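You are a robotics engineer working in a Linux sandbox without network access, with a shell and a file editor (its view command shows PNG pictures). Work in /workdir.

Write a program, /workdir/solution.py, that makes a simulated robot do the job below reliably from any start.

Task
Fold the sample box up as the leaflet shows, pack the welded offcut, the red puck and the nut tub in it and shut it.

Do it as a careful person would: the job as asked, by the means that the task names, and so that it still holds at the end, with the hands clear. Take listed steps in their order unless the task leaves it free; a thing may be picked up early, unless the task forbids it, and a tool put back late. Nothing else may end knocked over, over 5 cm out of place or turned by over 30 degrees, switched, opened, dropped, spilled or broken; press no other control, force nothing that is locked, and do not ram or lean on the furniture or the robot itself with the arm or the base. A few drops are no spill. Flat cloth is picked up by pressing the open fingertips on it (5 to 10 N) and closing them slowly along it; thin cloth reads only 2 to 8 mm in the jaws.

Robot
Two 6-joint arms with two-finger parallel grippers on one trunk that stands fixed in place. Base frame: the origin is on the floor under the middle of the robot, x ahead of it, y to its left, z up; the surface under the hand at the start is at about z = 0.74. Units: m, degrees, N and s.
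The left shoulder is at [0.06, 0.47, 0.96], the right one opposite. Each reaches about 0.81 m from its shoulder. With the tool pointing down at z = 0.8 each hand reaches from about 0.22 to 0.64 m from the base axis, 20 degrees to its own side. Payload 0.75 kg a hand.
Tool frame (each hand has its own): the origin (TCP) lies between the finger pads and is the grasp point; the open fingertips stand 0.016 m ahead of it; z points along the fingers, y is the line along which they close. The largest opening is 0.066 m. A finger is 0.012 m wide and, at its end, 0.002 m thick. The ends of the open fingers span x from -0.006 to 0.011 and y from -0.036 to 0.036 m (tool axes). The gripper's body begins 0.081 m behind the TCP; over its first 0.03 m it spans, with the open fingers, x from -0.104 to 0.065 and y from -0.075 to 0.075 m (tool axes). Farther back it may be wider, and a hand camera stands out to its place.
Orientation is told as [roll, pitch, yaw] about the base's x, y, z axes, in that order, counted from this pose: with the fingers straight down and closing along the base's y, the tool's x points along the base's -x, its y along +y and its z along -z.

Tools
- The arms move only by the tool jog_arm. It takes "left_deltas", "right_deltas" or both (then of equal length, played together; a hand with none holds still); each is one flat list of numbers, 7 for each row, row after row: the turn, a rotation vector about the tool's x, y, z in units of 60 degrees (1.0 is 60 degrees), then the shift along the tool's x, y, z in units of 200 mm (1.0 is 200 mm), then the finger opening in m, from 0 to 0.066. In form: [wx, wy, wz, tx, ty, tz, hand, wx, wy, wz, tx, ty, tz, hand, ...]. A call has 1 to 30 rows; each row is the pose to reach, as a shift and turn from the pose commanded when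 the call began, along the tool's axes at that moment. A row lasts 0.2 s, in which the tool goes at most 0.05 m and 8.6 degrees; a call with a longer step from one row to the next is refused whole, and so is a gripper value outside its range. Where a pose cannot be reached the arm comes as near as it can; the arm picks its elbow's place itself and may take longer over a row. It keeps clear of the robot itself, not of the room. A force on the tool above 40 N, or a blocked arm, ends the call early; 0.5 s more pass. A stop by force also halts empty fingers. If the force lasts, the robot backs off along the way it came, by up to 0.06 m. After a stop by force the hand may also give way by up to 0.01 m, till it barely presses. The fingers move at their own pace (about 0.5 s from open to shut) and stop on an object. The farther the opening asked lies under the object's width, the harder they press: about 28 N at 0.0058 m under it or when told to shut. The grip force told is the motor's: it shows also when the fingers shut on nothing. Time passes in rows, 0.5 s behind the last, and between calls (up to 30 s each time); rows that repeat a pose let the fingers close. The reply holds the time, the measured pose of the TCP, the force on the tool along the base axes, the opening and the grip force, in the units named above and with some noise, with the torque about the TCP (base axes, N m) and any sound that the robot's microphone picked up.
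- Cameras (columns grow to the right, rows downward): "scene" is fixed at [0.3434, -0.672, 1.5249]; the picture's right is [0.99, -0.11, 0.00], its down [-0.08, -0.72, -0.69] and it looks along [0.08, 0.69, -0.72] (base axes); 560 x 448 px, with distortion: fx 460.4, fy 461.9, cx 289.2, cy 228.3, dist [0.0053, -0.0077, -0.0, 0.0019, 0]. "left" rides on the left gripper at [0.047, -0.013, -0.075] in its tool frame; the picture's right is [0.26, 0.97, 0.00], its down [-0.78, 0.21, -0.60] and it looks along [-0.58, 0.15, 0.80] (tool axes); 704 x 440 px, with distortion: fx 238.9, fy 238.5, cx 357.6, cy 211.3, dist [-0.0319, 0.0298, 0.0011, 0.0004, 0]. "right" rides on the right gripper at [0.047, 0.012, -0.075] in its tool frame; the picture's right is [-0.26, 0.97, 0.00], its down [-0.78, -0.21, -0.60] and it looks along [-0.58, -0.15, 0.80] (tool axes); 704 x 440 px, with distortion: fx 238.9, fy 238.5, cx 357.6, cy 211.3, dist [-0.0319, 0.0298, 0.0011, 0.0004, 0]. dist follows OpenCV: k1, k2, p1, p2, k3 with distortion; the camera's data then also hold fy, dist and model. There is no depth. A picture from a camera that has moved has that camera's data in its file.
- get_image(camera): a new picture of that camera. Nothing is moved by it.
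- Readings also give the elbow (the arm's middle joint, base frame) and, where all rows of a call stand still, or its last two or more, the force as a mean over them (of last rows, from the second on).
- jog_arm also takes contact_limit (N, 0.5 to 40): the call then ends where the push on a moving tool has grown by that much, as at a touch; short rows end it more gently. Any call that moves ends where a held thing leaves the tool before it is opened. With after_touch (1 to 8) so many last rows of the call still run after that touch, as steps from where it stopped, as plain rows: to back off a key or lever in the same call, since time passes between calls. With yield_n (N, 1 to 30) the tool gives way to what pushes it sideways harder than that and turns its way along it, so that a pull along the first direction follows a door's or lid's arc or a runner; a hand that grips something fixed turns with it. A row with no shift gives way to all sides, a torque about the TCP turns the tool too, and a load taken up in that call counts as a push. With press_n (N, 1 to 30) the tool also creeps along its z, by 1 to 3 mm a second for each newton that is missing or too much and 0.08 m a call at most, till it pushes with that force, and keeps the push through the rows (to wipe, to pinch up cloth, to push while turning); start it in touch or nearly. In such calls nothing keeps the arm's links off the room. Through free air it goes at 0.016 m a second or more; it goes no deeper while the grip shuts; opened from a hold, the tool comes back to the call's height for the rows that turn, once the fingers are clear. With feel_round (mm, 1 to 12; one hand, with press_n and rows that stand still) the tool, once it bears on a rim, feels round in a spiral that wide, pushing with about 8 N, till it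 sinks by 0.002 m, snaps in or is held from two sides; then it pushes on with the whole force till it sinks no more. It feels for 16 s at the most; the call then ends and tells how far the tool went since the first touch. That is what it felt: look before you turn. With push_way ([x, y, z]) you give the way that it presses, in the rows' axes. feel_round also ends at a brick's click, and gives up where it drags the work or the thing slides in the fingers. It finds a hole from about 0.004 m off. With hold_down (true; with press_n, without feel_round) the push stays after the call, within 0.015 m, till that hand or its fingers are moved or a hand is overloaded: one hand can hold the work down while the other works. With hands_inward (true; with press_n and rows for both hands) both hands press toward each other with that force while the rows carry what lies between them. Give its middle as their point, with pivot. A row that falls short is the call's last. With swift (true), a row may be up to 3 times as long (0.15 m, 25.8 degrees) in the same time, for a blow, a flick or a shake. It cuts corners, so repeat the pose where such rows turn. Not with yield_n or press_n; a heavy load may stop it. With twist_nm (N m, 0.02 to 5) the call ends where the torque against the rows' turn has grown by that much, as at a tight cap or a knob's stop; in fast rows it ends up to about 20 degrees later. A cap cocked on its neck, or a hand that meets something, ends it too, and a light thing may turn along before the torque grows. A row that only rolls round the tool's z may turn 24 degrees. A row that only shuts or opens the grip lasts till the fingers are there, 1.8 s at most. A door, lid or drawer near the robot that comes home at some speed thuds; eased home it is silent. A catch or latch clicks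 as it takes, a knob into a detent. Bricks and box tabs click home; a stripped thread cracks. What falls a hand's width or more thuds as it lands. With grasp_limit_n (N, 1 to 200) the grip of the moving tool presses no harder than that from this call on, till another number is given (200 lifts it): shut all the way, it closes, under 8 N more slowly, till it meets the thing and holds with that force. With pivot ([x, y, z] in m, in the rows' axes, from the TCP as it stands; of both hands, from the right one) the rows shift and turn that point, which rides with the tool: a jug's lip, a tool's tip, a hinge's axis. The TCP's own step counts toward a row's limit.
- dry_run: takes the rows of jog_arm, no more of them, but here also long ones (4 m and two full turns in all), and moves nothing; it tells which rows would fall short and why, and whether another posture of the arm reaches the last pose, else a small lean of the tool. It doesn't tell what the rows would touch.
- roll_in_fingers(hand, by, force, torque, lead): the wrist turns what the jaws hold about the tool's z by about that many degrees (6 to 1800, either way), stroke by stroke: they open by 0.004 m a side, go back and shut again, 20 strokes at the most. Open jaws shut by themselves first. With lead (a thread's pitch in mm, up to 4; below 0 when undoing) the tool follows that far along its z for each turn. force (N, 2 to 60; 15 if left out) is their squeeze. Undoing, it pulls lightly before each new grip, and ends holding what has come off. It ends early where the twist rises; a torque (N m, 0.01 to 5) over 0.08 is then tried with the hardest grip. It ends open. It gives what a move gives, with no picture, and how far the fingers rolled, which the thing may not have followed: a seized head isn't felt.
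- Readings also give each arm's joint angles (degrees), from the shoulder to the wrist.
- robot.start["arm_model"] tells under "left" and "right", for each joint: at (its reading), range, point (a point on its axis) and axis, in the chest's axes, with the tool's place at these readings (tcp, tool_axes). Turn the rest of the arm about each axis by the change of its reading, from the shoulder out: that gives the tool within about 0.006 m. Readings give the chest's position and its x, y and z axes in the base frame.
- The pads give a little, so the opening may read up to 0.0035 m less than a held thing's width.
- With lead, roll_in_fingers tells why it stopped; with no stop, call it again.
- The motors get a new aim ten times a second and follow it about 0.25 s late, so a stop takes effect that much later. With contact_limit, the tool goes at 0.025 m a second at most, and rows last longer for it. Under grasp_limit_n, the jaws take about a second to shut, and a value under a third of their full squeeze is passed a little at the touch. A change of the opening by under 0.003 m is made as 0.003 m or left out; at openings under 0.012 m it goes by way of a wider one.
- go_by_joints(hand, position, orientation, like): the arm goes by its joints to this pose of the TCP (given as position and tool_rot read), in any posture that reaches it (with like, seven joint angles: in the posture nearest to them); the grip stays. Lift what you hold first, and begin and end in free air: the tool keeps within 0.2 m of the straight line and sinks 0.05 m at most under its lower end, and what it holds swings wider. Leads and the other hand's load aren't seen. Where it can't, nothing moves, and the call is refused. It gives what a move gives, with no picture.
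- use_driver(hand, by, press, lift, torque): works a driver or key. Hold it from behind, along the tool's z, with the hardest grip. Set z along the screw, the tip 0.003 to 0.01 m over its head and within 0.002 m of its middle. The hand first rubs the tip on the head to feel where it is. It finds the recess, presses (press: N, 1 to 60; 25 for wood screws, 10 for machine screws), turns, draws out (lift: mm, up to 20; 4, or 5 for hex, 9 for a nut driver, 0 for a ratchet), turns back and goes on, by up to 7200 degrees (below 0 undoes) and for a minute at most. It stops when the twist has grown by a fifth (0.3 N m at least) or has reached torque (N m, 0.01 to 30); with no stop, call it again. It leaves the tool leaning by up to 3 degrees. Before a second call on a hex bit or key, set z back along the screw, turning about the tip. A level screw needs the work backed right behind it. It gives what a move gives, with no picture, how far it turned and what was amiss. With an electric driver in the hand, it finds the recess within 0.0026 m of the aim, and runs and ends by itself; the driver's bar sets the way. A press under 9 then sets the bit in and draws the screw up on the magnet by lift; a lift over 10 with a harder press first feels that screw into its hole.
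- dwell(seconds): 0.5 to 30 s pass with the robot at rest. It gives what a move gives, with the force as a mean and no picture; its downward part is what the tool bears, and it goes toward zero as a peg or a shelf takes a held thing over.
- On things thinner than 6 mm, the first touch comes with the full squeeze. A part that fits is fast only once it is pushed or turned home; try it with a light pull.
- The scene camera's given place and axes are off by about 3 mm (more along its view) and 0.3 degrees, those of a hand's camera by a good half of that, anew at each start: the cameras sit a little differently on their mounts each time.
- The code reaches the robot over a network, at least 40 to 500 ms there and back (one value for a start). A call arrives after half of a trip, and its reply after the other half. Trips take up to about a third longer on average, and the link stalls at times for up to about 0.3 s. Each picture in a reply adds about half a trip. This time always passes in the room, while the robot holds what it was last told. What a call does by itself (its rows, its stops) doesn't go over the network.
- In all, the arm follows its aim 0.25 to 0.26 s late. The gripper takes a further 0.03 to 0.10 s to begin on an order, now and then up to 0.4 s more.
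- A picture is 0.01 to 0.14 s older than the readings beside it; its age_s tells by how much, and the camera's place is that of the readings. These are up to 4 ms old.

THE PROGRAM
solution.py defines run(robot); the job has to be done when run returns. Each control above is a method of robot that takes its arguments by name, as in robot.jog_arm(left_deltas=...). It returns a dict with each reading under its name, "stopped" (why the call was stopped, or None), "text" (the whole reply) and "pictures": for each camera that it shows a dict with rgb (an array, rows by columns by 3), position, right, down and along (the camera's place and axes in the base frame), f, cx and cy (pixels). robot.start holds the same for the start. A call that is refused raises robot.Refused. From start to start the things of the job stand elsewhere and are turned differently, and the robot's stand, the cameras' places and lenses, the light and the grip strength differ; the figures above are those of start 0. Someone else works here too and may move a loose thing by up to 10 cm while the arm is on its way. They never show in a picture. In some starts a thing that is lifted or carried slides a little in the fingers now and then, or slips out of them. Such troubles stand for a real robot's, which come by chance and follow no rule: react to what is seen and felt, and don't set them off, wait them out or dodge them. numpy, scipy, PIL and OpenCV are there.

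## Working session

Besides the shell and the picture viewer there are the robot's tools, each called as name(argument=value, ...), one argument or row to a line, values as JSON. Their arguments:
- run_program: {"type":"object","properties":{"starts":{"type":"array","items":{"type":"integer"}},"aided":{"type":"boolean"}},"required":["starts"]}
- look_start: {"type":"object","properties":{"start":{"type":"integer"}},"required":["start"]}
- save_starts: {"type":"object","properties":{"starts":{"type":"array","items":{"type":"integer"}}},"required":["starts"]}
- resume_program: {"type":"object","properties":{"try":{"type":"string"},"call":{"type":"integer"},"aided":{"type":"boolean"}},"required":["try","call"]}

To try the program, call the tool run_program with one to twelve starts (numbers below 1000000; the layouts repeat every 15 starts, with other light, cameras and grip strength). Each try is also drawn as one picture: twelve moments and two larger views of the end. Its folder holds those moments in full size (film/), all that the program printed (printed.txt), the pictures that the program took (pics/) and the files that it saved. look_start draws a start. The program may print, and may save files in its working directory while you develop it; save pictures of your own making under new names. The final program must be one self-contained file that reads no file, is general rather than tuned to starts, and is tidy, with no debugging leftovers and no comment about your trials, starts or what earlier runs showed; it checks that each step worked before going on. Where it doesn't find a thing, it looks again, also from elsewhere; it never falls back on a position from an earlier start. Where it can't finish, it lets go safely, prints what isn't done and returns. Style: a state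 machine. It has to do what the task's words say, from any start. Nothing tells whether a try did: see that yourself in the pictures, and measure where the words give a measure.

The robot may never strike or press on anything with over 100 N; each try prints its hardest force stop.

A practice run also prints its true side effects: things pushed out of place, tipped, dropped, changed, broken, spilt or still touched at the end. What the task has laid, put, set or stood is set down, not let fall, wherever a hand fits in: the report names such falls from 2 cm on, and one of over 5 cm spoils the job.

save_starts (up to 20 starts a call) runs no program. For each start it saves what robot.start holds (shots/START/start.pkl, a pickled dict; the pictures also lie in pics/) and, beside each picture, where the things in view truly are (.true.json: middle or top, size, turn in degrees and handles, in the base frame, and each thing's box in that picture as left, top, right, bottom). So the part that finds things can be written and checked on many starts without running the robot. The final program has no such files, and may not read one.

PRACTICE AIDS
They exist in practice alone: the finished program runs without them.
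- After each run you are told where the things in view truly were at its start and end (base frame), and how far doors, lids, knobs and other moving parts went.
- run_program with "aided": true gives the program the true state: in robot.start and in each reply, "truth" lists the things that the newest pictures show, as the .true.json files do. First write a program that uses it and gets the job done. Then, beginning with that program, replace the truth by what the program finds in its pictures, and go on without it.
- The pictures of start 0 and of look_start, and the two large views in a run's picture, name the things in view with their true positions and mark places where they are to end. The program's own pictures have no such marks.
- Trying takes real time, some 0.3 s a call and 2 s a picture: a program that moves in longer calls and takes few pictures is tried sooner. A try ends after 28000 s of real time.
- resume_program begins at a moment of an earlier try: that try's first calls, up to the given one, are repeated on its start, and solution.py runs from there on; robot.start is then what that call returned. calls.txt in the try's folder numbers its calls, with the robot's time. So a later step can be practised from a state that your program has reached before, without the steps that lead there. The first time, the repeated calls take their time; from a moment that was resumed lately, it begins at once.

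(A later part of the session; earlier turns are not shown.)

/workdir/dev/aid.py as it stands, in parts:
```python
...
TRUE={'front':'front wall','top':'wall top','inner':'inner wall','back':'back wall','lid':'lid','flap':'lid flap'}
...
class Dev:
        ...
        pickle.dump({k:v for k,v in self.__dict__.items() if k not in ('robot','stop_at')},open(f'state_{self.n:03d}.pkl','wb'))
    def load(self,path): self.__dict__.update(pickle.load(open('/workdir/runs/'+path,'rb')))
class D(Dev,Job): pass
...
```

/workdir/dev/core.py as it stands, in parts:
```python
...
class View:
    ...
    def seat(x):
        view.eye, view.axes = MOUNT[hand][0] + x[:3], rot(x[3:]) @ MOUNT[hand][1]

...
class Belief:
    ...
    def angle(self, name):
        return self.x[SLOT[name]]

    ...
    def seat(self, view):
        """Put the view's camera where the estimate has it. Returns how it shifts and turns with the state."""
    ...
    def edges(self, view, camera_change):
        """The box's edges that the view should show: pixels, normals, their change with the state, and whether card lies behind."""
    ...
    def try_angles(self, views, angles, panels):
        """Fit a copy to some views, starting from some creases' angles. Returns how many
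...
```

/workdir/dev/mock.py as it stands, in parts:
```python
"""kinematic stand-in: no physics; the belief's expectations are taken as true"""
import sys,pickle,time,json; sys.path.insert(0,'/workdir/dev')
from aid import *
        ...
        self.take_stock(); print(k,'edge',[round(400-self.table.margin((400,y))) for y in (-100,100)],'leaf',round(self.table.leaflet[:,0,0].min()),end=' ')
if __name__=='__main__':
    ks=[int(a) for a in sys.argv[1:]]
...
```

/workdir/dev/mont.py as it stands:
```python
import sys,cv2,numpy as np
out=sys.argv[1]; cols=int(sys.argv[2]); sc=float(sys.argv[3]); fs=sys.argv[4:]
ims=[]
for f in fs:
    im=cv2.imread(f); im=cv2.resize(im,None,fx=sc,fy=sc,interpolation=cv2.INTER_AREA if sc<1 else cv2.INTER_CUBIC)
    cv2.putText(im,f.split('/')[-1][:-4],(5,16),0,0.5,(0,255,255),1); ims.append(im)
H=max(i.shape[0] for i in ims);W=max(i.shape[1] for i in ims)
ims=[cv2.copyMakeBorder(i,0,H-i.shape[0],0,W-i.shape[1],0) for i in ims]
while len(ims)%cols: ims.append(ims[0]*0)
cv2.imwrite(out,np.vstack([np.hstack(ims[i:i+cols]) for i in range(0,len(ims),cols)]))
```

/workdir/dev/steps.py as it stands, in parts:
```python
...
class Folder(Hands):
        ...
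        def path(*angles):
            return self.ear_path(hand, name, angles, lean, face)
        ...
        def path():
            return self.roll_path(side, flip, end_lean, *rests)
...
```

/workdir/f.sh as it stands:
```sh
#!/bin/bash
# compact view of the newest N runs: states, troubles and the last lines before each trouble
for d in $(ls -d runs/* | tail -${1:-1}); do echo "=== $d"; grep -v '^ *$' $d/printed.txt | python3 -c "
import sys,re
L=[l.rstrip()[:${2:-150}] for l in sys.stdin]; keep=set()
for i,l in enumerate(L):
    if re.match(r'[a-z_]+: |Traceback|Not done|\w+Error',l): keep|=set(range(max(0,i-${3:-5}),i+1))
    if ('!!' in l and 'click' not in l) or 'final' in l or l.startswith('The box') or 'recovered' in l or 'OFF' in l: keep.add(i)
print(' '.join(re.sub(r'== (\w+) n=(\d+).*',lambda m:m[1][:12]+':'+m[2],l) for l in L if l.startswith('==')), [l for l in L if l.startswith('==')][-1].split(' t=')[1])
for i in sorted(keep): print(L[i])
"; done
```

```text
truly, at the start (base frame, m): sample box middle [0.378, -0.015, 0.741], turned -14.0 degrees; welded offcut middle [0.29, -0.258, 0.751], turned -110.0 degrees; sample box inside top [0.378, -0.014, 0.743], turned -14.0 degrees; red puck middle [0.565, -0.258, 0.75], turned 38.0 degrees; nut tub middle [0.324, 0.311, 0.753], turned -18.0 degrees; sample box left lid wing middle [0.324, 0.155, 0.741], turned to 0.0 degrees (shut 90.0, open 0.0); sample box left back ear middle [0.297, 0.084, 0.741], turned to 0.0 degrees (shut 90.0, open 0.0); sample box lid middle [0.414, 0.131, 0.741], turned to -0.0 degrees (shut 90.0, open 0.0); sample box back wall middle [0.396, 0.06, 0.741], turned to -0.0 degrees (shut 90.0, open 0.0); sample box left side middle [0.278, 0.009, 0.741], turned to 0.0 degrees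 (shut 90.0, open 0.0); sample box lid flap middle [0.43, 0.197, 0.741], turned to 0.0 degrees (shut 90.0, open 0.0); sample box right lid wing middle [0.504, 0.111, 0.741], turned to 0.0 degrees (shut 90.0, open 0.0); sample box right back ear middle [0.495, 0.035, 0.741], turned to 0.0 degrees (shut 90.0, open 0.0); sample box left front ear middle [0.26, -0.067, 0.741], turned to 0.0 degrees (shut 90.0, open 0.0); sample box inner wall middle [0.349, -0.133, 0.741], turned to 0.0 degrees (shut 90.0, open 0.0); sample box front wall middle [0.359, -0.091, 0.741], turned to -0.0 degrees (shut 90.0, open 0.0)
truly, at the end (base frame, m): sample box inside top [0.406, -0.017, 0.743], turned -23.0 degrees; sample box wall top middle [0.384, -0.07, 0.779], turned to 82.0 degrees (shut 90.0, open 0.0); sample box front wall middle [0.383, -0.073, 0.76], turned to 89.3 degrees (shut 90.0, open 0.0); sample box inner wall middle [0.385, -0.067, 0.761], turned to 98.1 degrees (shut 90.0, open 0.0); sample box lid flap middle [0.387, -0.063, 0.759], turned to 83.8 degrees (shut 90.0, open 0.0); sample box left back ear middle [0.369, 0.058, 0.76], turned to 89.3 degrees (shut 90.0, open 0.0); sample box back wall middle [0.428, 0.037, 0.76], turned to 88.4 degrees (shut 90.0, open 0.0); sample box lid middle [0.408, -0.013, 0.776], turned to 94.4 degrees (shut 90.0, open 0.0); sample box left lid wing middle [0.334, 0.016, 0.762], turned to 89.8 degrees (shut 90.0, open 0.0); sample box right side middle [0.483, -0.051, 0.76], turned to 89.5 degrees (shut 90.0, open 0.0); sample box left side middle [0.328, 0.014, 0.76], turned to 89.3 degrees (shut 90.0, open 0.0)
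truly, parts that move: sample box left lid wing turns from 90 (shut) to 0 (open) degrees: 0 at the start, 0 to 172 on the way, 89.8 at the end; sample box left back ear turns from 90 (shut) to 0 (open) degrees: 0 at the start, -13.1 to 170.3 on the way, 89.3 at the end; sample box lid turns from 90 (shut) to 0 (open) degrees: -0 at the start, -1.9 to 94.4 on the way, 94.4 at the end; sample box back wall turns from 90 (shut) to 0 (open) degrees: -0 at the start, -7.4 to 90.9 on the way, 88.4 at the end; sample box left side turns from 90 (shut) to 0 (open) degrees: 0 at the start, -1.2 to 140.7 on the way, 89.3 at the end; sample box lid flap turns from 90 (shut) to 0 (open) degrees: 0 at the start, 0 to 102.6 on the way, 83.8 at the end; sample box right lid wing turns from 90 (shut) to 0 (open) degrees: 0 at the start, 0 to 172 on the way, 93.6 at the end; sample box right back ear turns from 90 (shut) to 0 (open) degrees: 0 at the start, 0 to 172 on the way, 93.3 at the end

start 79: the program ran to its end; ended at 1232 s after 679 calls; force stops 0; side effects: none; picture: runs/083_start79/film.png
truly, at the start (base frame, m): sample box middle [0.493, 0.04, 0.741], turned 152.0 degrees; welded offcut middle [0.383, -0.331, 0.751], turned -176.0 degrees; sample box inside top [0.492, 0.039, 0.743], turned 152.0 degrees; red puck middle [0.606, -0.334, 0.75], turned 150.0 degrees; nut tub middle [0.399, 0.272, 0.753], turned -37.0 degrees; sample box lid flap middle [0.389, -0.152, 0.741], turned to 0.0 degrees (shut 90.0, open 0.0); sample box lid middle [0.421, -0.092, 0.741], turned to -0.0 degrees (shut 90.0, open 0.0); sample box left lid wing middle [0.502, -0.138, 0.741], turned to 0.0 degrees (shut 90.0, open 0.0); sample box right lid wing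 middle [0.339, -0.05, 0.741], turned to 0.0 degrees (shut 90.0, open 0.0); sample box back wall middle [0.456, -0.028, 0.741], turned to -0.0 degrees (shut 90.0, open 0.0); sample box right back ear middle [0.366, 0.021, 0.741], turned to 0.0 degrees (shut 90.0, open 0.0); sample box left back ear middle [0.546, -0.076, 0.741], turned to 0.0 degrees (shut 90.0, open 0.0); sample box right side middle [0.402, 0.089, 0.741], turned to 0.0 degrees (shut 90.0, open 0.0); sample box right front ear middle [0.44, 0.158, 0.741], turned to 0.0 degrees (shut 90.0, open 0.0); sample box left side middle [0.583, -0.008, 0.741], turned to 0.0 degrees (shut 90.0, open 0.0); sample box front wall middle [0.53, 0.109, 0.741], turned to -0.0 degrees (shut 90.0, open 0.0)
truly, at the end (base frame, m): sample box inside top [0.417, 0.017, 0.743], turned -158.0 degrees; sample box wall top middle [0.395, 0.071, 0.779], turned to 82.4 degrees (shut 90.0, open 0.0); sample box front wall middle [0.394, 0.074, 0.76], turned to 89.2 degrees (shut 90.0, open 0.0); sample box inner wall middle [0.397, 0.067, 0.761], turned to 96.7 degrees (shut 90.0, open 0.0); sample box lid flap middle [0.398, 0.063, 0.758], turned to 81.6 degrees (shut 90.0, open 0.0); sample box back wall middle [0.438, -0.037, 0.76], turned to 86.3 degrees (shut 90.0, open 0.0); sample box right lid wing middle [0.344, -0.016, 0.762], turned to 89.7 degrees (shut 90.0, open 0.0); sample box right side middle [0.338, -0.012, 0.76], turned to 90.1 degrees (shut 90.0, open 0.0); sample box lid middle [0.419, 0.012, 0.775], turned to 97.1 degrees (shut 90.0, open 0.0); sample box left side middle [0.494, 0.05, 0.76], turned to 90.4 degrees (shut 90.0, open 0.0)
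truly, parts that move: sample box lid flap turns from 90 (shut) to 0 (open) degrees: 0 at the start, 0 to 102 on the way, 81.6 at the end; sample box lid turns from 90 (shut) to 0 (open) degrees: -0 at the start, -3.3 to 97.1 on the way, 97.1 at the end; sample box left lid wing turns from 90 (shut) to 0 (open) degrees: 0 at the start, 0 to 172 on the way, 91.1 at the end; sample box right lid wing turns from 90 (shut) to 0 (open) degrees: 0 at the start, 0 to 172 on the way, 89.7 at the end; sample box back wall turns from 90 (shut) to 0 (open) degrees: -0 at the start, -8.3 to 90.8 on the way, 86.3 at the end; sample box right back ear turns from 90 (shut) to 0 (open) degrees: 0 at the start, -11 to 172 on the way, 89.2 at the end; sample box left back ear turns from 90 (shut) to 0 (open) degrees: 0 at the start, -4.4 to 172 on the way, 92.4 at the end; sample box right side turns from 90 (shut) to 0 (open) degrees: 0 at the start, -1.7 to 139.6 on the way, 90.1 at the end

start 80: the program ran to its end; ended at 1584 s after 760 calls; force stops 0; side effects: none; picture: runs/083_start80/film.png
truly, at the start (base frame, m): sample box middle [0.44, 0.095, 0.741], turned -36.0 degrees; welded offcut middle [0.389, -0.218, 0.751], turned -52.0 degrees; sample box inside top [0.441, 0.096, 0.743], turned -36.0 degrees; red puck middle [0.356, -0.322, 0.75], turned -164.0 degrees; nut tub middle [0.381, 0.308, 0.753], turned 149.0 degrees; sample box left back ear middle [0.402, 0.217, 0.741], turned to 0.0 degrees (shut 90.0, open 0.0); sample box left lid wing middle [0.455, 0.273, 0.741], turned to 0.0 degrees (shut 90.0, open 0.0); sample box back wall middle [0.486, 0.158, 0.741], turned to -0.0 degrees (shut 90.0, open 0.0); sample box lid middle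 [0.528, 0.217, 0.741], turned to -0.0 degrees (shut 90.0, open 0.0); sample box left side middle [0.357, 0.155, 0.741], turned to 0.0 degrees (shut 90.0, open 0.0); sample box lid flap middle [0.568, 0.272, 0.741], turned to 0.0 degrees (shut 90.0, open 0.0); sample box left front ear middle [0.311, 0.092, 0.741], turned to 0.0 degrees (shut 90.0, open 0.0); sample box right lid wing middle [0.605, 0.164, 0.741], turned to 0.0 degrees (shut 90.0, open 0.0); sample box right back ear middle [0.568, 0.097, 0.741], turned to 0.0 degrees (shut 90.0, open 0.0); sample box front wall middle [0.394, 0.032, 0.741], turned to -0.0 degrees (shut 90.0, open 0.0); sample box right side middle [0.523, 0.035, 0.741], turned to 0.0 degrees (shut 90.0, open 0.0)
truly, at the end (base frame, m): sample box inside top [0.406, -0.015, 0.743], turned -22.0 degrees; sample box wall top middle [0.384, -0.068, 0.779], turned to 85.4 degrees (shut 90.0, open 0.0); sample box front wall middle [0.383, -0.071, 0.76], turned to 89.3 degrees (shut 90.0, open 0.0); sample box inner wall middle [0.386, -0.065, 0.761], turned to 95.3 degrees (shut 90.0, open 0.0); sample box lid flap middle [0.387, -0.061, 0.759], turned to 80.7 degrees (shut 90.0, open 0.0); sample box left back ear middle [0.368, 0.059, 0.76], turned to 89.8 degrees (shut 90.0, open 0.0); sample box back wall middle [0.428, 0.04, 0.76], turned to 86.4 degrees (shut 90.0, open 0.0); sample box left lid wing middle [0.334, 0.019, 0.762], turned to 90.2 degrees (shut 90.0, open 0.0); sample box lid middle [0.408, -0.009, 0.776], turned to 96.3 degrees (shut 90.0, open 0.0); sample box left side middle [0.327, 0.015, 0.76], turned to 89.8 degrees (shut 90.0, open 0.0); sample box right side middle [0.483, -0.048, 0.76], turned to 89.6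 degrees (shut 90.0, open 0.0)
truly, parts that move: sample box left back ear turns from 90 (shut) to 0 (open) degrees: 0 at the start, -10.3 to 172 on the way, 89.8 at the end; sample box left lid wing turns from 90 (shut) to 0 (open) degrees: 0 at the start, 0 to 172 on the way, 90.2 at the end; sample box back wall turns from 90 (shut) to 0 (open) degrees: -0 at the start, -8.6 to 91.3 on the way, 86.4 at the end; sample box lid turns from 90 (shut) to 0 (open) degrees: -0 at the start, -3 to 96.3 on the way, 96.3 at the end; sample box left side turns from 90 (shut) to 0 (open) degrees: 0 at the start, -1.2 to 139.4 on the way, 89.8 at the end; sample box lid flap turns from 90 (shut) to 0 (open) degrees: 0 at the start, 0 to 108.9 on the way, 80.7 at the end; sample box left front ear turns from 90 (shut) to 0 (open) degrees: 0 at the start, -59.6 to 148.5 on the way, 89.4 at the end; sample box right lid wing turns from 90 (shut) to 0 (open) degrees: 0 at the start, 0 to 172 on the way, 93.2 at the end

start 81: the program ran to its end; ended at 1260 s after 688 calls; force stops 0; side effects: none; picture: runs/083_start81/film.png
truly, at the start (base frame, m): sample box middle [0.429, -0.058, 0.741], turned 32.0 degrees; welded offcut middle [0.474, -0.252, 0.751], turned -65.0 degrees; sample box inside top [0.428, -0.057, 0.743], turned 32.0 degrees; red puck middle [0.51, -0.323, 0.75], turned 6.0 degrees; nut tub middle [0.406, 0.322, 0.753], turned -2.0 degrees; sample box lid middle [0.35, 0.069, 0.741], turned to -0.0 degrees (shut 90.0, open 0.0); sample box left front ear middle [0.384, -0.179, 0.741], turned to 0.0 degrees (shut 90.0, open 0.0); sample box lid flap middle [0.314, 0.127, 0.741], turned to 0.0 degrees (shut 90.0, open 0.0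); sample box back wall middle [0.388, 0.008, 0.741], turned to -0.0 degrees (shut 90.0, open 0.0); sample box left lid wing middle [0.27, 0.022, 0.741], turned to 0.0 degrees (shut 90.0, open 0.0); sample box right lid wing middle [0.427, 0.12, 0.741], turned to 0.0 degrees (shut 90.0, open 0.0); sample box left side middle [0.342, -0.113, 0.741], turned to 0.0 degrees (shut 90.0, open 0.0); sample box left back ear middle [0.302, -0.047, 0.741], turned to 0.0 degrees (shut 90.0, open 0.0); sample box right back ear middle [0.475, 0.061, 0.741], turned to 0.0 degrees (shut 90.0, open 0.0); sample box front wall middle [0.471, -0.124, 0.741], turned to -0.0 degrees (shut 90.0, open 0.0); sample box wall top middle [0.482, -0.143, 0.741], turned to -0.0 degrees (shut 90.0, open 0.0)
truly, at the end (base frame, m): sample box inside top [0.41, -0.015, 0.743], turned -22.0 degrees; sample box wall top middle [0.388, -0.069, 0.779], turned to 84.5 degrees (shut 90.0, open 0.0); sample box front wall middle [0.387, -0.072, 0.76], turned to 89.3 degrees (shut 90.0, open 0.0); sample box inner wall middle [0.389, -0.066, 0.761], turned to 96.1 degrees (shut 90.0, open 0.0); sample box left back ear middle [0.372, 0.059, 0.76], turned to 89.3 degrees (shut 90.0, open 0.0); sample box lid flap middle [0.391, -0.062, 0.759], turned to 81.7 degrees (shut 90.0, open 0.0); sample box back wall middle [0.432, 0.039, 0.76], turned to 87.4 degrees (shut 90.0, open 0.0); sample box left lid wing middle [0.337, 0.018, 0.762], turned to 90.3 degrees (shut 90.0, open 0.0); sample box left side middle [0.331, 0.015, 0.76], turned to 89.5 degrees (shut 90.0, open 0.0); sample box lid middle [0.412, -0.011, 0.776], turned to 95.5 degrees (shut 90.0, open 0.0); sample box right side middle [0.487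, -0.049, 0.76], turned to 89.7 degrees (shut 90.0, open 0.0)
truly, parts that move: sample box lid turns from 90 (shut) to 0 (open) degrees: -0 at the start, -3 to 95.5 on the way, 95.5 at the end; sample box left front ear turns from 90 (shut) to 0 (open) degrees: 0 at the start, -49.7 to 151.6 on the way, 89.4 at the end; sample box lid flap turns from 90 (shut) to 0 (open) degrees: 0 at the start, 0 to 101.1 on the way, 81.7 at the end; sample box back wall turns from 90 (shut) to 0 (open) degrees: -0 at the start, -8.7 to 90.9 on the way, 87.4 at the end; sample box left lid wing turns from 90 (shut) to 0 (open) degrees: 0 at the start, 0 to 172 on the way, 90.3 at the end; sample box right lid wing turns from 90 (shut) to 0 (open) degrees: 0 at the start, 0 to 172 on the way, 91.8 at the end; sample box left side turns from 90 (shut) to 0 (open) degrees: 0 at the start, -0.8 to 137.6 on the way, 89.5 at the end; sample box left back ear turns from 90 (shut) to 0 (open) degrees: 0 at the start, -6.2 to 172 on the way, 89.3 at the end

start 82: the program ran to its end; ended at 1578 s after 725 calls; force stops 0; side effects: none; picture: runs/083_start82/film.png
truly, at the start (base frame, m): sample box middle [0.46, 0.015, 0.741], turned -164.0 degrees; welded offcut middle [0.392, -0.385, 0.751], turned 136.0 degrees; sample box inside top [0.461, 0.013, 0.743], turned -164.0 degrees; red puck middle [0.39, -0.243, 0.75], turned 54.0 degrees; nut tub middle [0.341, 0.311, 0.753], turned 23.0 degrees; sample box right front ear middle [0.34, 0.063, 0.741], turned to 0.0 degrees (shut 90.0, open 0.0); sample box wall top middle [0.433, 0.111, 0.741], turned to -0.0 degrees (shut 90.0, open 0.0); sample box inner wall middle [0.427, 0.132, 0.741], turned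 to 0.0 degrees (shut 90.0, open 0.0); sample box front wall middle [0.439, 0.09, 0.741], turned to -0.0 degrees (shut 90.0, open 0.0); sample box right side middle [0.361, -0.013, 0.741], turned to 0.0 degrees (shut 90.0, open 0.0); sample box right back ear middle [0.383, -0.087, 0.741], turned to 0.0 degrees (shut 90.0, open 0.0); sample box left front ear middle [0.537, 0.118, 0.741], turned to 0.0 degrees (shut 90.0, open 0.0); sample box back wall middle [0.481, -0.06, 0.741], turned to -0.0 degrees (shut 90.0, open 0.0); sample box left side middle [0.559, 0.043, 0.741], turned to 0.0 degrees (shut 90.0, open 0.0); sample box right lid wing middle [0.412, -0.157, 0.741], turned to 0.0 degrees (shut 90.0, open 0.0); sample box left back ear middle [0.579, -0.031, 0.741], turned to 0.0 degrees (shut 90.0, open 0.0)
truly, at the end (base frame, m): sample box inside top [0.415, 0.011, 0.743], turned -158.0 degrees; sample box wall top middle [0.393, 0.065, 0.779], turned to 82.9 degrees (shut 90.0, open 0.0); sample box front wall middle [0.392, 0.068, 0.76], turned to 89.2 degrees (shut 90.0, open 0.0); sample box inner wall middle [0.395, 0.061, 0.761], turned to 96.0 degrees (shut 90.0, open 0.0); sample box lid flap middle [0.397, 0.057, 0.759], turned to 82.4 degrees (shut 90.0, open 0.0); sample box back wall middle [0.437, -0.043, 0.76], turned to 86.3 degrees (shut 90.0, open 0.0); sample box right lid wing middle [0.343, -0.022, 0.762], turned to 90.2 degrees (shut 90.0, open 0.0); sample box right side middle [0.336, -0.018, 0.76], turned to 89.7 degrees (shut 90.0, open 0.0); sample box lid middle [0.417, 0.006, 0.776], turned to 96.5 degrees (shut 90.0, open 0.0); sample box left side middle [0.492, 0.044, 0.76], turned to 89.7 degrees (shut 90.0, open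 0.0); sample box left lid wing middle [0.49, 0.037, 0.762], turned to 91.8 degrees (shut 90.0, open 0.0)
truly, parts that move: sample box right front ear turns from 90 (shut) to 0 (open) degrees: 0 at the start, -52.4 to 146.9 on the way, 89.5 at the end; sample box wall top turns from 90 (shut) to 0 (open) degrees: -0 at the start, -0.2 to 98.7 on the way, 82.9 at the end; sample box inner wall turns from 90 (shut) to 0 (open) degrees: 0 at the start, -0.4 to 108.6 on the way, 96 at the end; sample box front wall turns from 90 (shut) to 0 (open) degrees: -0 at the start, -0 to 91.4 on the way, 89.2 at the end; sample box right side turns from 90 (shut) to 0 (open) degrees: 0 at the start, -2 to 141.5 on the way, 89.7 at the end; sample box right back ear turns from 90 (shut) to 0 (open) degrees: 0 at the start, -15 to 172 on the way, 89.2 at the end; sample box left front ear turns from 90 (shut) to 0 (open) degrees: 0 at the start, -1 to 155 on the way, 89.4 at the end; sample box back wall turns from 90 (shut) to 0 (open) degrees: -0 at the start, -9 to 90.9 on the way, 86.3 at the end

start 83: the program ran to its end; ended at 1251 s after 690 calls; force stops 0; side effects: none; picture: runs/083_start83/film.png
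truly, at the start (base frame, m): sample box middle [0.421, -0.052, 0.741], turned -138.0 degrees; welded offcut middle [0.294, -0.25, 0.751], turned 89.0 degrees; sample box inside top [0.422, -0.053, 0.743], turned -138.0 degrees; red puck middle [0.301, -0.36, 0.75], turned -86.0 degrees; nut tub middle [0.37, 0.282, 0.753], turned 61.0 degrees; sample box inner wall middle [0.34, 0.038, 0.741], turned to 0.0 degrees (shut 90.0, open 0.0); sample box wall top middle [0.354, 0.022, 0.741], turned to -0.0 degrees (shut 90.0, open 0.0); sample box front wall middle [0.369, 0.006, 0.741], turned to -0.0 degrees (shut 90.0, open 0.0); sample box left front ear middle [0.445, 0.075, 0.741], turned to 0.0 degrees (shut 90.0, open 0.0); sample box right front ear middle [0.293, -0.062, 0.741], turned to -0.0 degrees (shut 90.0, open 0.0); sample box left side middle [0.497, 0.017, 0.741], turned to 0.0 degrees (shut 90.0, open 0.0); sample box right back ear middle [0.397, -0.177, 0.741], turned to 0.0 degrees (shut 90.0, open 0.0); sample box right lid wing middle [0.455, -0.227, 0.741], turned to 0.0 degrees (shut 90.0, open 0.0); sample box right side middle [0.345, -0.12, 0.741], turned to 0.0 degrees (shut 90.0, open 0.0); sample box back wall middle [0.473, -0.109, 0.741], turned to -0.0 degrees (shut 90.0, open 0.0); sample box left back ear middle [0.549, -0.04, 0.741], turned to 0.0 degrees (shut 90.0, open 0.0)
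truly, at the end (base frame, m): sample box inside top [0.416, 0.014, 0.743], turned -159.0 degrees; sample box wall top middle [0.395, 0.067, 0.779], turned to 85.2 degrees (shut 90.0, open 0.0); sample box front wall middle [0.394, 0.071, 0.76], turned to 89.3 degrees (shut 90.0, open 0.0); sample box inner wall middle [0.396, 0.064, 0.761], turned to 95.4 degrees (shut 90.0, open 0.0); sample box lid flap middle [0.398, 0.06, 0.758], turned to 79.8 degrees (shut 90.0, open 0.0); sample box back wall middle [0.438, -0.041, 0.76], turned to 86.5 degrees (shut 90.0, open 0.0); sample box right lid wing middle [0.344, -0.019, 0.762], turned to 90.4 degrees (shut 90.0, open 0.0); sample box right side middle [0.337, -0.015, 0.76], turned to 90.0 degrees (shut 90.0, open 0.0); sample box lid middle [0.418, 0.009, 0.775], turned to 97.0 degrees (shut 90.0, open 0.0); sample box left side middle [0.494, 0.046, 0.76], turned to 89.8 degrees (shut 90.0, open 0.0)
truly, parts that move: sample box inner wall turns from 90 (shut) to 0 (open) degrees: 0 at the start, -0.9 to 109.1 on the way, 95.4 at the end; sample box wall top turns from 90 (shut) to 0 (open) degrees: -0 at the start, -1.1 to 98.7 on the way, 85.2 at the end; sample box front wall turns from 90 (shut) to 0 (open) degrees: -0 at the start, -0 to 91.7 on the way, 89.3 at the end; sample box left front ear turns from 90 (shut) to 0 (open) degrees: 0 at the start, -1.7 to 158.3 on the way, 89.5 at the end; sample box right front ear turns from 90 (shut) to 0 (open) degrees: -0 at the start, -51.5 to 147 on the way, 89.5 at the end; sample box left side turns from 90 (shut) to 0 (open) degrees: 0 at the start, 0 to 135.1 on the way, 89.8 at the end; sample box right back ear turns from 90 (shut) to 0 (open) degrees: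 0 at the start, -9 to 172 on the way, 89.3 at the end; sample box right lid wing turns from 90 (shut) to 0 (open) degrees: 0 at the start, 0 to 172 on the way, 90.4 at the end
```

```bash
cd /workdir; ./f.sh 12 140 3 | grep -v '^survey:' 
```

```text
=== runs/083_start72
[356] mid: OFF[-5 -2 -1]
[370] mid: FE+=98(89) FE-=98(89) OFF[-4 -3 0]
[687] flap (-48, 0, 83): |l e[5 3 0] o0 |r e[-3 4 8] o0
       back=83.4 lid=81.9 flap=83.1 W+=89.4 W-=87.4 [5 -48 43] [-3 -4 59]
[688] flap in: |l e[3 0 -1] o0 |r e[-3 4 8] o0
shut: the flap has not gone in
[701] recovered: back=52 lid=47 flap=52(45) BE+=89(95) BE-=89(95)
[736] final: BE+=89(95)
The box is folded, packed and shut.
=== runs/083_start73
   item 12 puck 2.0 [0 1 0]
[14] grasped: |r e[-2 0 -2] o39
   !! 15 stopped in row 6 (right hand): the held thing left the tool; the commanded pose is now the measured one
clear_table: stopped in row 6 (right hand): the held thing left the tool; the commanded pose is now the measured one
[28] recovered:
   !! 82 stopped in row 23 (right hand): the held thing left the tool; the commanded pose is now the measured one
   look 106 0.69 0.82
[106] bent: lid=0 S+=8(13) BE+=1 W+=8 S-=-0 FE-=71 box[415 -45 742 30]
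  > fold the side room 27: l [84 35] 32 -1
raise_sides: the left hand cannot reach [463.  37. 764.]
[126] recovered: S+=14
[378] mid: OFF[0 1 -1]
[392] mid: inner=8(14) OFF[1 1 0]
   !! 395 stopped in row 1 (right hand): the held thing left the tool; the commanded pose is now the measured one
[720] final: BE-=89(95)
The box is folded, packed and shut.
=== runs/083_start74
[348] mid: OFF[1 -1 0]
[362] mid: FE-=96(89) OFF[0 -1 0]
[437] pinched: |r e[0 1 2] o2
[445] pushed: BE-=172 |l e[5 3 1] o0
[450] ear: BE-=101(49) box[391 0 742 0]
fold_back_ears: the back ear does not stay in
[463] recovered: BE-=101(45)
[771] final:
The box is folded, packed and shut.
=== runs/083_start75
  > move the red puck room 43: 66.0 r 0 [409 -227 740 0] [480 -300 740 0]
   item 10 puck 2.1 [2 -2 0]
   item 14 puck -2.5 [152 -70 0]
clear_table: the red puck is not where it was
[25] recovered:
   !! 222 stopped in row 5 (left hand): the held thing left the tool; the commanded pose is now the measured one
[380] mid: OFF[1 0 1]
[394] mid: top=98(93) inner=9(15) OFF[2 -2 0]
   !! 397 stopped in row 1 (left hand): the held thing left the tool; the commanded pose is now the measured one
[697] flap in: back=90 lid=84 flap=44 |l e[-2 2 1] o0 |r e[0 2 -1] o0
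[698] home: flap=15 |r e[0 1 3] o0
[709] final: back=48 lid=50 flap=46
shut: the lid has not stayed shut
[718] recovered: flap=46(39) BE+=91(97) BE-=90(95)
[753] final: BE+=89(96) BE-=88(94)
The box is folded, packed and shut.
=== runs/083_start76
   !! 225 stopped in row 5 (right hand): the held thing left the tool; the commanded pose is now the measured one
[387] mid: OFF[1 -2 0]
[401] mid: OFF[2 -2 -1]
   !! 404 stopped in row 1 (right hand): the held thing left the tool; the commanded pose is now the measured one
[696] final:
The box is folded, packed and shut.
=== runs/083_start77
   !! 31 stopped in row 5 (left hand): the held thing left the tool; the commanded pose is now the measured one
[348] mid: front=80(89) OFF[-1 9 -3]
[362] mid: FE+=104(89) FE-=105(89) OFF[1 -1 0]
   !! 490 stopped in row 5 (right hand): the held thing left the tool; the commanded pose is now the measured one
[676] final: BE+=89(94)
The box is folded, packed and shut.
=== runs/083_start78
   !! 17 stopped in row 4 (left hand): the held thing left the tool; the commanded pose is now the measured one
   !! 29 stopped in row 4 (left hand): the held thing left the tool; the commanded pose is now the measured one
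[81] swung: lid=6 BE+=7 W+=42 S-=11 FE-=81 box[436 -28 809 28] |r e[-3 1 -2] o2 |l e[1 0 2] o0
[87] bent: lid=0 BE+=1 W+=8 S-=-0 FE-=78 box[405 -46 742 28]
  > fold the side room 26: l [84 35] 32 -1
raise_sides: the left hand cannot reach [461.  33. 764.]
[106] recovered: S+=15
[127] swung: back=4 S+=53 W+=38 box[426 -27 809 27] |r e[-1 0 -4] o2 |l e[-1 2 1] o0
[133] bent: back=-0 S+=18 W+=15(9) FE-=78 box[394 -43 742 27]
  > fold the side room 22: l [84 35] 25 -1
raise_sides: the left hand cannot reach [450.  32. 764.]
[150] recovered:
[370] mid: OFF[3 -3 1]
[384] mid: FE+=95(89) FE-=94(89) OFF[3 -3 0]
[687] final: flap=84
The box is folded, packed and shut.
=== runs/083_start79
   !! 17 stopped in row 5 (left hand): the held thing left the tool; the commanded pose is now the measured one
[339] mid: OFF[0 -3 -1]
[353] mid: front=83(91) top=84(90) OFF[0 -4 -1]
   !! 356 stopped in row 1 (left hand): the held thing left the tool; the commanded pose is now the measured one
[679] final:
The box is folded, packed and shut.
=== runs/083_start80
[360] mid: OFF[2 -4 0]
[374] mid: FE+=97(89) FE-=97(89) OFF[2 -3 -1]
   !! 378 stopped in row 1 (right hand): the held thing left the tool; the commanded pose is now the measured one
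[451] pinched: |r e[0 1 2] o2
[459] pushed: BE-=172 box[376 -8 741 2] |l e[6 2 1] o0
[464] ear: BE-=102(50)
fold_back_ears: the back ear does not stay in
[477] recovered: BE-=102(2)
[760] final: lid=96(90) BE-=90(103) W-=90(106)
The box is folded, packed and shut.
=== runs/083_start81
   !! 176 stopped in row 2 (right hand): the held thing left the tool; the commanded pose is now the measured one
[335] mid: OFF[1 -1 0]
[349] mid: FE+=99(89) FE-=99(89) OFF[2 0 0]
  > pack the red puck room 17: 66.0 r 0 [516 -326 740 128] [365 -7 743 158]
   item 601 puck 2.1 [3 2 0]
   item 603 puck -2.5 [54 91 0]
pack: the red puck is not where it was
[614] recovered:
[688] final: back=87 lid=96(101) BE-=89
The box is folded, packed and shut.
=== runs/083_start82
[355] mid: OFF[3 -1 0]
[369] mid: FE+=98(89) FE-=99(89) OFF[4 -2 0]
[668] flap in: |l e[-1 0 0] o0 |r e[0 2 -2] o0
[669] home: back=91 flap=11 |r e[0 0 3] o0
[680] final: back=52 lid=51 flap=39
shut: the lid has not stayed shut
[689] recovered: back=52(44) lid=51(57) flap=39(45) BE+=92(100) BE-=90
[725] final: BE+=89(97)
The box is folded, packed and shut.
=== runs/083_start83
   !! 44 stopped in row 5 (right hand): the held thing left the tool; the commanded pose is now the measured one
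[353] mid: lid=-0(-5) OFF[-1 1 1]
[367] mid: inner=10(15) OFF[0 0 0]
[690] final: BE+=89(95)
The box is folded, packed and shut.
```

```bash
cd /workdir; for k in 72 75 82; do echo "=== $k"; awk '/== shut/{f++} f==1' runs/083_start$k/printed.txt | grep -v '^ *$' | grep -E 'lid low|back=.*W|flap in|home|flap \(' | cut -c1-130 | paste - - | sed 's/  */ /g' | cut -c1-200; done; for k in 73 74 76 77 78 79 80 81 83; do awk '/== shut/{f++} f==1' runs/083_start$k/printed.txt | grep -E 'back=.*W\+.*\[' | sed -n '3,6p' | sed 's/W+=[^ ]* W-=[^ ]*//; s/back=//; s/lid=//; s/flap=//; s/  */ /g' | tr '\n' '|'; echo; done
```

```text
=== 72
[679] lid low: lid=60 |l e[2 0 -1] o0 |r e[-2 1 4] o0	[682] flap (-60, 73, 65.75): lid=63 flap=60 |l e[1 2 1] o0 |r e[-1 2 1] o0
 back=90.5 lid=62.8 flap=59.8 W+=89.4 W-=87.4 [1 -61 74] [-2 0 70]	[683] flap (-58, 61, 67.0): back=86 lid=71 flap=68 |l e[1 2 1] o0 |r e[0 3 -2] o0
 back=86.3 lid=70.9 flap=68.1 W+=89.4 W-=87.4 [1 -58 63] [0 1 66]	[684] flap (-53, 49, 68.5): back=82 lid=79 flap=82 BE-=89 |l e[1 3 2] o0 |r e[1 2 -3] o0
 back=82.2 lid=78.6 flap=82.0 W+=89.4 W-=87.4 [1 -52 52] [1 -1 63]	[685] flap (-45, 40, 70): box[421 12 741 -158] |l e[1 3 3] o0 |r e[1 4 -3] o0
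 back=83.0 lid=80.9 flap=83.6 W+=89.4 W-=87.3 [1 -44 46] [1 0 61]	[686] flap (-46, 0, 76): lid=82 |l e[3 4 2] o0 |r e[1 5 1] o0
 back=83.5 lid=81.7 flap=83.3 W+=89.4 W-=87.3 [3 -44 45] [1 -1 59]	[687] flap (-48, 0, 83): |l e[5 3 0] o0 |r e[-3 4 8] o0
 back=83.4 lid=81.9 flap=83.1 W+=89.4 W-=87.4 [5 -48 43] [-3 -4 59]	[688] flap in: |l e[3 0 -1] o0 |r e[-3 4 8] o0
=== 75
[687] lid low: lid=62 |l e[3 0 0] o0 |r e[0 0 1] o0	[691] flap (-62, 67, 65.75): lid=66 |l e[-1 4 4] o0 |r e[0 1 -3] o0
 back=90.8 lid=66.4 flap=53.4 W+=90.0 W-=93.3 [-1 -60 72] [0 0 66]	[692] flap (-59, 57, 67.0): back=87 lid=74 flap=61 |l e[-1 4 5] o0 |r e[3 2 -4] o0
 back=86.7 lid=74.1 flap=61.1 W+=90.0 W-=93.3 [-1 -57 63] [3 -1 63]	[693] flap (-53, 47, 68.5): back=83 lid=81 flap=73 BE-=89 |l e[-2 3 6] o0 |r e[3 2 -5] o0
 back=83.0 lid=80.8 flap=73.0 W+=90.0 W-=93.2 [-2 -52 54] [3 -1 61]	[694] flap (-45, 40, 70): flap=76 box[413 15 741 -158] |l e[-2 2 8] o0 |r e[2 4 -5] o0
 back=83.1 lid=81.7 flap=76.3 W+=90.0 W-=92.8 [-3 -45 51] [2 0 60]	[695] flap (-46, 0, 76): |l e[-3 3 8] o0 |r e[1 6 1] o0
 back=83.1 lid=81.7 flap=76.2 W+=90.0 W-=92.5 [-3 -45 51] [1 -1 60]	[696] flap (-48, 0, 83): |l e[-3 4 8] o0 |r e[-2 6 9] o0
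 back=83.3 lid=81.7 flap=73.9 W+=90.0 W-=92.3 [-3 -46 51] [-2 -2 60]	[697] flap in: back=90 lid=84 flap=44 |l e[-2 2 1] o0 |r e[0 2 -1] o0
[698] home: flap=15 |r e[0 1 3] o0	
=== 82
[658] lid low: lid=60 |l e[0 1 0] o0 |r e[-3 0 3] o0	[662] flap (-60, 70, 65.75): lid=66 |l e[-2 3 4] o0 |r e[-1 2 -4] o0
 back=90.9 lid=66.2 flap=54.7 W+=89.6 W-=94.8 [-2 -59 75] [-1 0 65]	[663] flap (-58, 59, 67.0): back=87 lid=73 flap=65 |l e[-3 5 5] o0 |r e[1 2 -4] o0
 back=86.9 lid=72.8 flap=65.2 W+=89.6 W-=94.8 [-3 -55 65] [1 -1 64]	[664] flap (-52, 48, 68.5): back=83 lid=81 flap=72 |l e[-3 3 4] o0 |r e[2 2 -6] o0
 back=83.2 lid=81.4 flap=72.0 W+=89.6 W-=94.8 [-3 -51 53] [2 -1 61]	[665] flap (-45, 40, 70): box[414 14 741 -158] |l e[-4 5 8] o0 |r e[2 2 -4] o0
 back=83.2 lid=82.1 flap=72.1 W+=89.6 W-=94.4 [-4 -42 51] [2 -1 60]	[666] flap (-46, 0, 76): |l e[-4 5 8] o0 |r e[0 4 2] o0
 back=83.3 lid=82.1 flap=71.2 W+=89.6 W-=93.9 [-4 -43 51] [1 -2 60]	[667] flap (-48, 0, 83): back=87 lid=87 flap=39 |l e[0 4 6] o0 |r e[0 2 -2] o0
 back=87.0 lid=87.0 flap=38.9 W+=89.6 W-=93.6 [0 -46 49] [0 -6 49]	[668] flap in: |l e[-1 0 0] o0 |r e[0 2 -2] o0
[669] home: back=91 flap=11 |r e[0 0 3] o0	
 85.8 72.1 86.6 [5 -1 67] [1 -53 49]| 84.7 74.6 100.2 [5 -1 65] [1 -46 44]| 83.4 82.0 98.0 [5 -1 58] [0 -46 43]| 84.6 87.4 87.9 [4 -3 51] [0 -49 42]|
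 84.9 74.8 77.8 [1 -1 64] [-2 -57 47]| 83.6 77.7 93.7 [1 0 62] [-2 -49 40]| 83.8 79.4 92.6 [2 -2 60] [-2 -50 40]| 84.8 88.3 87.7 [1 -4 49] [-3 -50 40]|
 82.2 76.9 80.9 [3 -3 67] [0 -53 50]| 82.2 78.4 96.8 [3 -3 65] [-1 -45 44]| 82.7 80.5 94.1 [3 -4 62] [-1 -48 42]| 84.6 87.3 87.8 [2 -5 51] [-2 -48 42]|
 82.2 77.6 81.0 [1 -54 48] [0 2 63]| 82.3 78.9 95.3 [1 -47 43] [0 1 61]| 82.6 79.8 91.2 [1 -49 41] [0 1 60]| 84.9 88.1 87.8 [3 -49 42] [0 -2 48]|
 84.2 75.7 81.3 [1 3 63] [0 -55 48]| 82.7 78.6 93.8 [1 3 62] [0 -48 43]| 83.9 84.2 92.7 [0 2 55] [0 -48 42]| 85.2 89.8 87.4 [0 0 47] [-2 -49 44]|
 82.3 78.6 81.8 [-1 -52 52] [-4 1 63]| 83.0 81.4 89.1 [-2 -45 46] [-2 2 60]| 84.0 85.1 87.7 [1 -44 45] [-3 0 54]| 85.3 90.6 86.9 [2 -47 44] [-2 -1 46]|
 85.1 74.6 82.7 [0 1 64] [0 -54 46]| 83.7 77.0 94.9 [0 1 63] [0 -48 41]| 84.1 84.1 90.8 [0 -1 54] [-1 -50 40]| 85.3 90.4 87.1 [-1 -2 46] [-2 -49 43]|
 90.9 75.2 82.2 [3 0 65] [2 -54 48]| 90.9 78.1 95.0 [3 1 64] [2 -47 43]| 90.9 83.9 90.1 [2 -1 55] [1 -49 41]| 90.9 89.6 87.4 [1 -3 47] [0 -48 44]|
 83.1 81.1 75.1 [0 -53 49] [3 -1 60]| 83.5 82.9 87.1 [-2 -47 44] [3 0 58]| 84.4 86.4 88.0 [1 -45 44] [3 -2 52]| 85.7 92.0 86.3 [3 -48 43] [2 -4 44]|
```

```bash
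cd /workdir; for k in 74 80; do echo "=== $k"; awk '/== fold_back_ears/{f=1} /== fold_lid_flaps/{f=0} f' runs/083_start$k/printed.txt | grep -v '^ *$' | grep -vE 'pinched|carried' | cut -c1-130; done; echo; sed -n '/== clear_table/,/== raise_handle/p' runs/083_start73/printed.txt | cut -c1-130 | head -24
```

```text
=== 74
== fold_back_ears n=381 t=745 cpu=53
  > move the box room 30: l side -1 [-84 35 6][0 0 -10]
  > turn the back ear room 15: l 0 side 1 [84 0 9][0 6 -8]
[408] pushed: BE-=172 |l e[7 5 -1] o0
[413] ear: BE-=94(38)
  > turn the back ear room 13: l 6 side 1 [84 0 8][0 5 -9]
[426] pushed: BE-=172 |l e[6 5 0] o0
[431] ear: BE-=99(24)
  > turn the back ear room 16: l 0 side 1 [84 0 9][0 6 -8]
[445] pushed: BE-=172 |l e[5 3 1] o0
[450] ear: BE-=101(49) box[391 0 742 0]
fold_back_ears: the back ear does not stay in
== recover n=450 t=881 cpu=66
   items fcut [337 -244 102] e[0 0] puck [446 -247 0] e[0 -2]  tub [443 290 0] e[1 1]
[463] recovered: BE-=101(45)
== fold_back_ears n=463 t=905 cpu=73
  > turn the back ear room 11: l 0 side 1 [84 0 9][0 6 -8]
[476] pushed: BE-=172 |l e[6 2 -1] o0
[481] ear: top=84 inner=95 BE-=102(26)
  > turn the back ear room 15: l 0 side 1 [84 0 9][0 6 -8]
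[495] pushed: BE-=172 |l e[6 1 0] o0
[500] ear: BE-=103(50)
  > turn the back ear room 18: l 6 side 1 [84 0 8][0 5 -9]
[513] pushed: BE-=172 |l e[7 2 0] o0
[518] ear: BE-=103(81) box[375 -5 741 1]
  > move the box room 24: r side -1 [-84 0 7][0 2 -10]
  > turn the back ear room 16: l 18 side -1 [-84 0 8][0 3 -9]
[540] pushed: BE+=172 |l e[-5 -5 -1] o0
[545] ear: BE+=94 BE-=103(80)
=== 80
== fold_back_ears n=394 t=812 cpu=50
  > move the box room 30: l side -1 [-84 35 6][0 0 -10]
  > turn the back ear room 14: l 0 side 1 [84 0 9][0 6 -8]
[419] pushed: BE-=172 |l e[6 3 1] o0
[424] ear: BE-=95(50) box[381 -6 742 2]
  > turn the back ear room 17: l 6 side 1 [84 0 8][0 5 -9]
[439] pushed: BE-=172 |l e[6 3 0] o0
[444] ear: BE-=99(51)
  > turn the back ear room 18: l 6 side 1 [84 0 8][0 5 -9]
[459] pushed: BE-=172 box[376 -8 741 2] |l e[6 2 1] o0
[464] ear: BE-=102(50)
fold_back_ears: the back ear does not stay in
== recover n=464 t=955 cpu=64
   items fcut [418 -259 130] e[1 -2] puck [356 -324 0] e[0 -2]  tub [382 306 0] e[1 -2]
[477] recovered: BE-=102(2)
== fold_back_ears n=477 t=982 cpu=76
  > move the box room 26: r side -1 [-84 -35 6][0 0 -10]
  > turn the back ear room 14: l 6 side 1 [84 0 9][0 6 -8]
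[501] pushed: BE-=172 |l e[6 2 1] o0
[506] ear: BE-=103 box[388 2 742 0]
  > move the box room 28: r side -1 [-84 -35 6][0 0 -10]
  > turn the back ear room 22: l 24 side -1 [-84 -35 6][0 0 -10]
[528] pushed: BE+=172 |l e[-5 -6 0] o0
[533] ear: BE+=95

== clear_table n=8 t=10 cpu=12
  > move the red puck room 49: 66.0 r 0 [405 -229 740 0] [360 -240 740 0]
   item 10 puck 2.0 [0 0 0] 
   item 12 puck 2.0 [0 1 0] 
[14] grasped: |r e[-2 0 -2] o39
   !! 15 stopped in row 6 (right hand): the held thing left the tool; the commanded pose is now the measured one
clear_table: stopped in row 6 (right hand): the held thing left the tool; the commanded pose is now the measured one
== recover n=17 t=36 cpu=12
   items fcut [453 -305 -39] e[1 2] puck [380 -239 0] e[0 -1]  tub [455 293 0] e[1 -1]
[28] recovered:
== clear_table n=28 t=51 cpu=21
== raise_handle n=28 t=51 cpu=21
```

```bash
cd /workdir; ls runs/083_start74/look_41[0-4]* runs/083_start80/look_42[0-5]*; python3 dev/mont.py /tmp/m.png 2 1 runs/083_start74/look_412.jpg runs/083_start74/look_413.jpg runs/083_start80/look_423.jpg runs/083_start80/look_424.jpg
```

```text
runs/083_start74/look_412.jpg
runs/083_start74/look_413.jpg
runs/083_start74/look_413.pkl
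runs/083_start80/look_423.jpg
runs/083_start80/look_424.jpg
runs/083_start80/look_424.pkl
```

View /tmp/m.png

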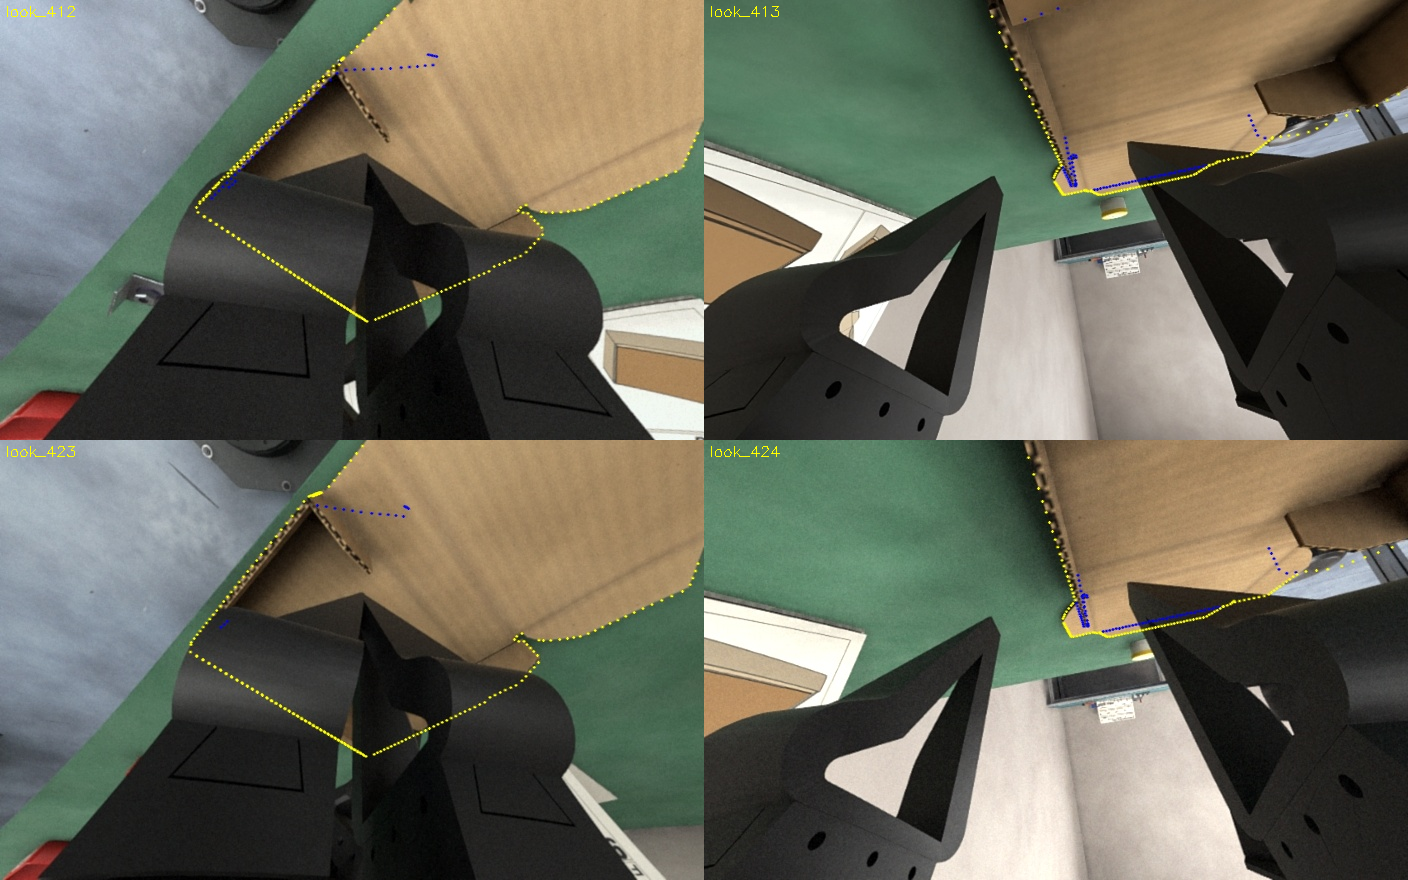

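```bash
cd /workdir/dev; cat > v2.py <<'E'
import sys,pickle,glob,re; sys.path.insert(0,'/workdir/dev')
from aid import *
def load(p):
    d=pickle.load(open(p,'rb'))
    for v in d['views']: v.rgb=v.rgb.astype(np.float32)
    return d
if __name__=='__main__':
  for p in ('083_start74/look_413','083_start80/look_424','083_start74/look_431'):
    d=load('/workdir/runs/'+p+'.pkl'); B=d['belief']; name=('back ear',-1)
    print(p,d['truth'][TRUE[name]]['now'])
    for a in np.arange(10,115,14):
        f,s,t=B.try_angles(d['views'],{name:a},MOVED_BY[name])
        n=[np.isin(EDGE_PANEL[t.edges(v,t.seat(v))[0]],MOVED_BY[name]).sum() for v in d['views']]
        print('  ',a,f,s,n,round(t.angle(name)))
E
python3 v2.py; python3 - <<'E'
import cv2,numpy as np,sys
sys.path.insert(0,'/workdir/dev')
from v2 import *
o=[]
for p,k,box in (('083_start74/look_413',0,(300,30,440,170)),('083_start74/look_413',1,(520,40,660,180)),('083_start80/look_424',0,(280,30,420,170))):
    d=load('/workdir/runs/'+p+'.pkl'); im=d['views'][k].rgb.clip(0,255).astype(np.uint8)[box[1]:box[3],box[0]:box[2],::-1]
    o.append(cv2.resize(im,None,fx=3,fy=3,interpolation=cv2.INTER_CUBIC))
cv2.imwrite('/tmp/m.png',np.hstack(o))
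E
```

```text
083_start74/look_413 94.3
   10 14 17 [21, 16] 11
   24 15 17 [25, 16] 24
   38 18 18 [24, 16] 38
   52 18 19 [24, 16] 52
   66 15 20 [24, 16] 65
   80 18 23 [24, 16] 89
   94 18 23 [23, 16] 95
   108 15 23 [23, 16] 100
083_start80/look_424 94.6
   10 3 4 [16, 15] 14
   24 15 16 [24, 15] 26
   38 15 17 [23, 15] 38
   52 17 17 [24, 15] 50
   66 5 6 [24, 15] 64
   80 12 16 [23, 15] 82
   94 10 16 [23, 15] 94
   108 6 16 [23, 15] 99
083_start74/look_431 99.1
   10 8 10 [17, 16] 10
   24 10 12 [20, 16] 24
   38 11 16 [24, 16] 40
   52 13 20 [24, 16] 51
   66 10 16 [24, 16] 66
   80 13 16 [23, 16] 83
   94 11 15 [18, 16] 96
   108 17 20 [17, 16] 101
```

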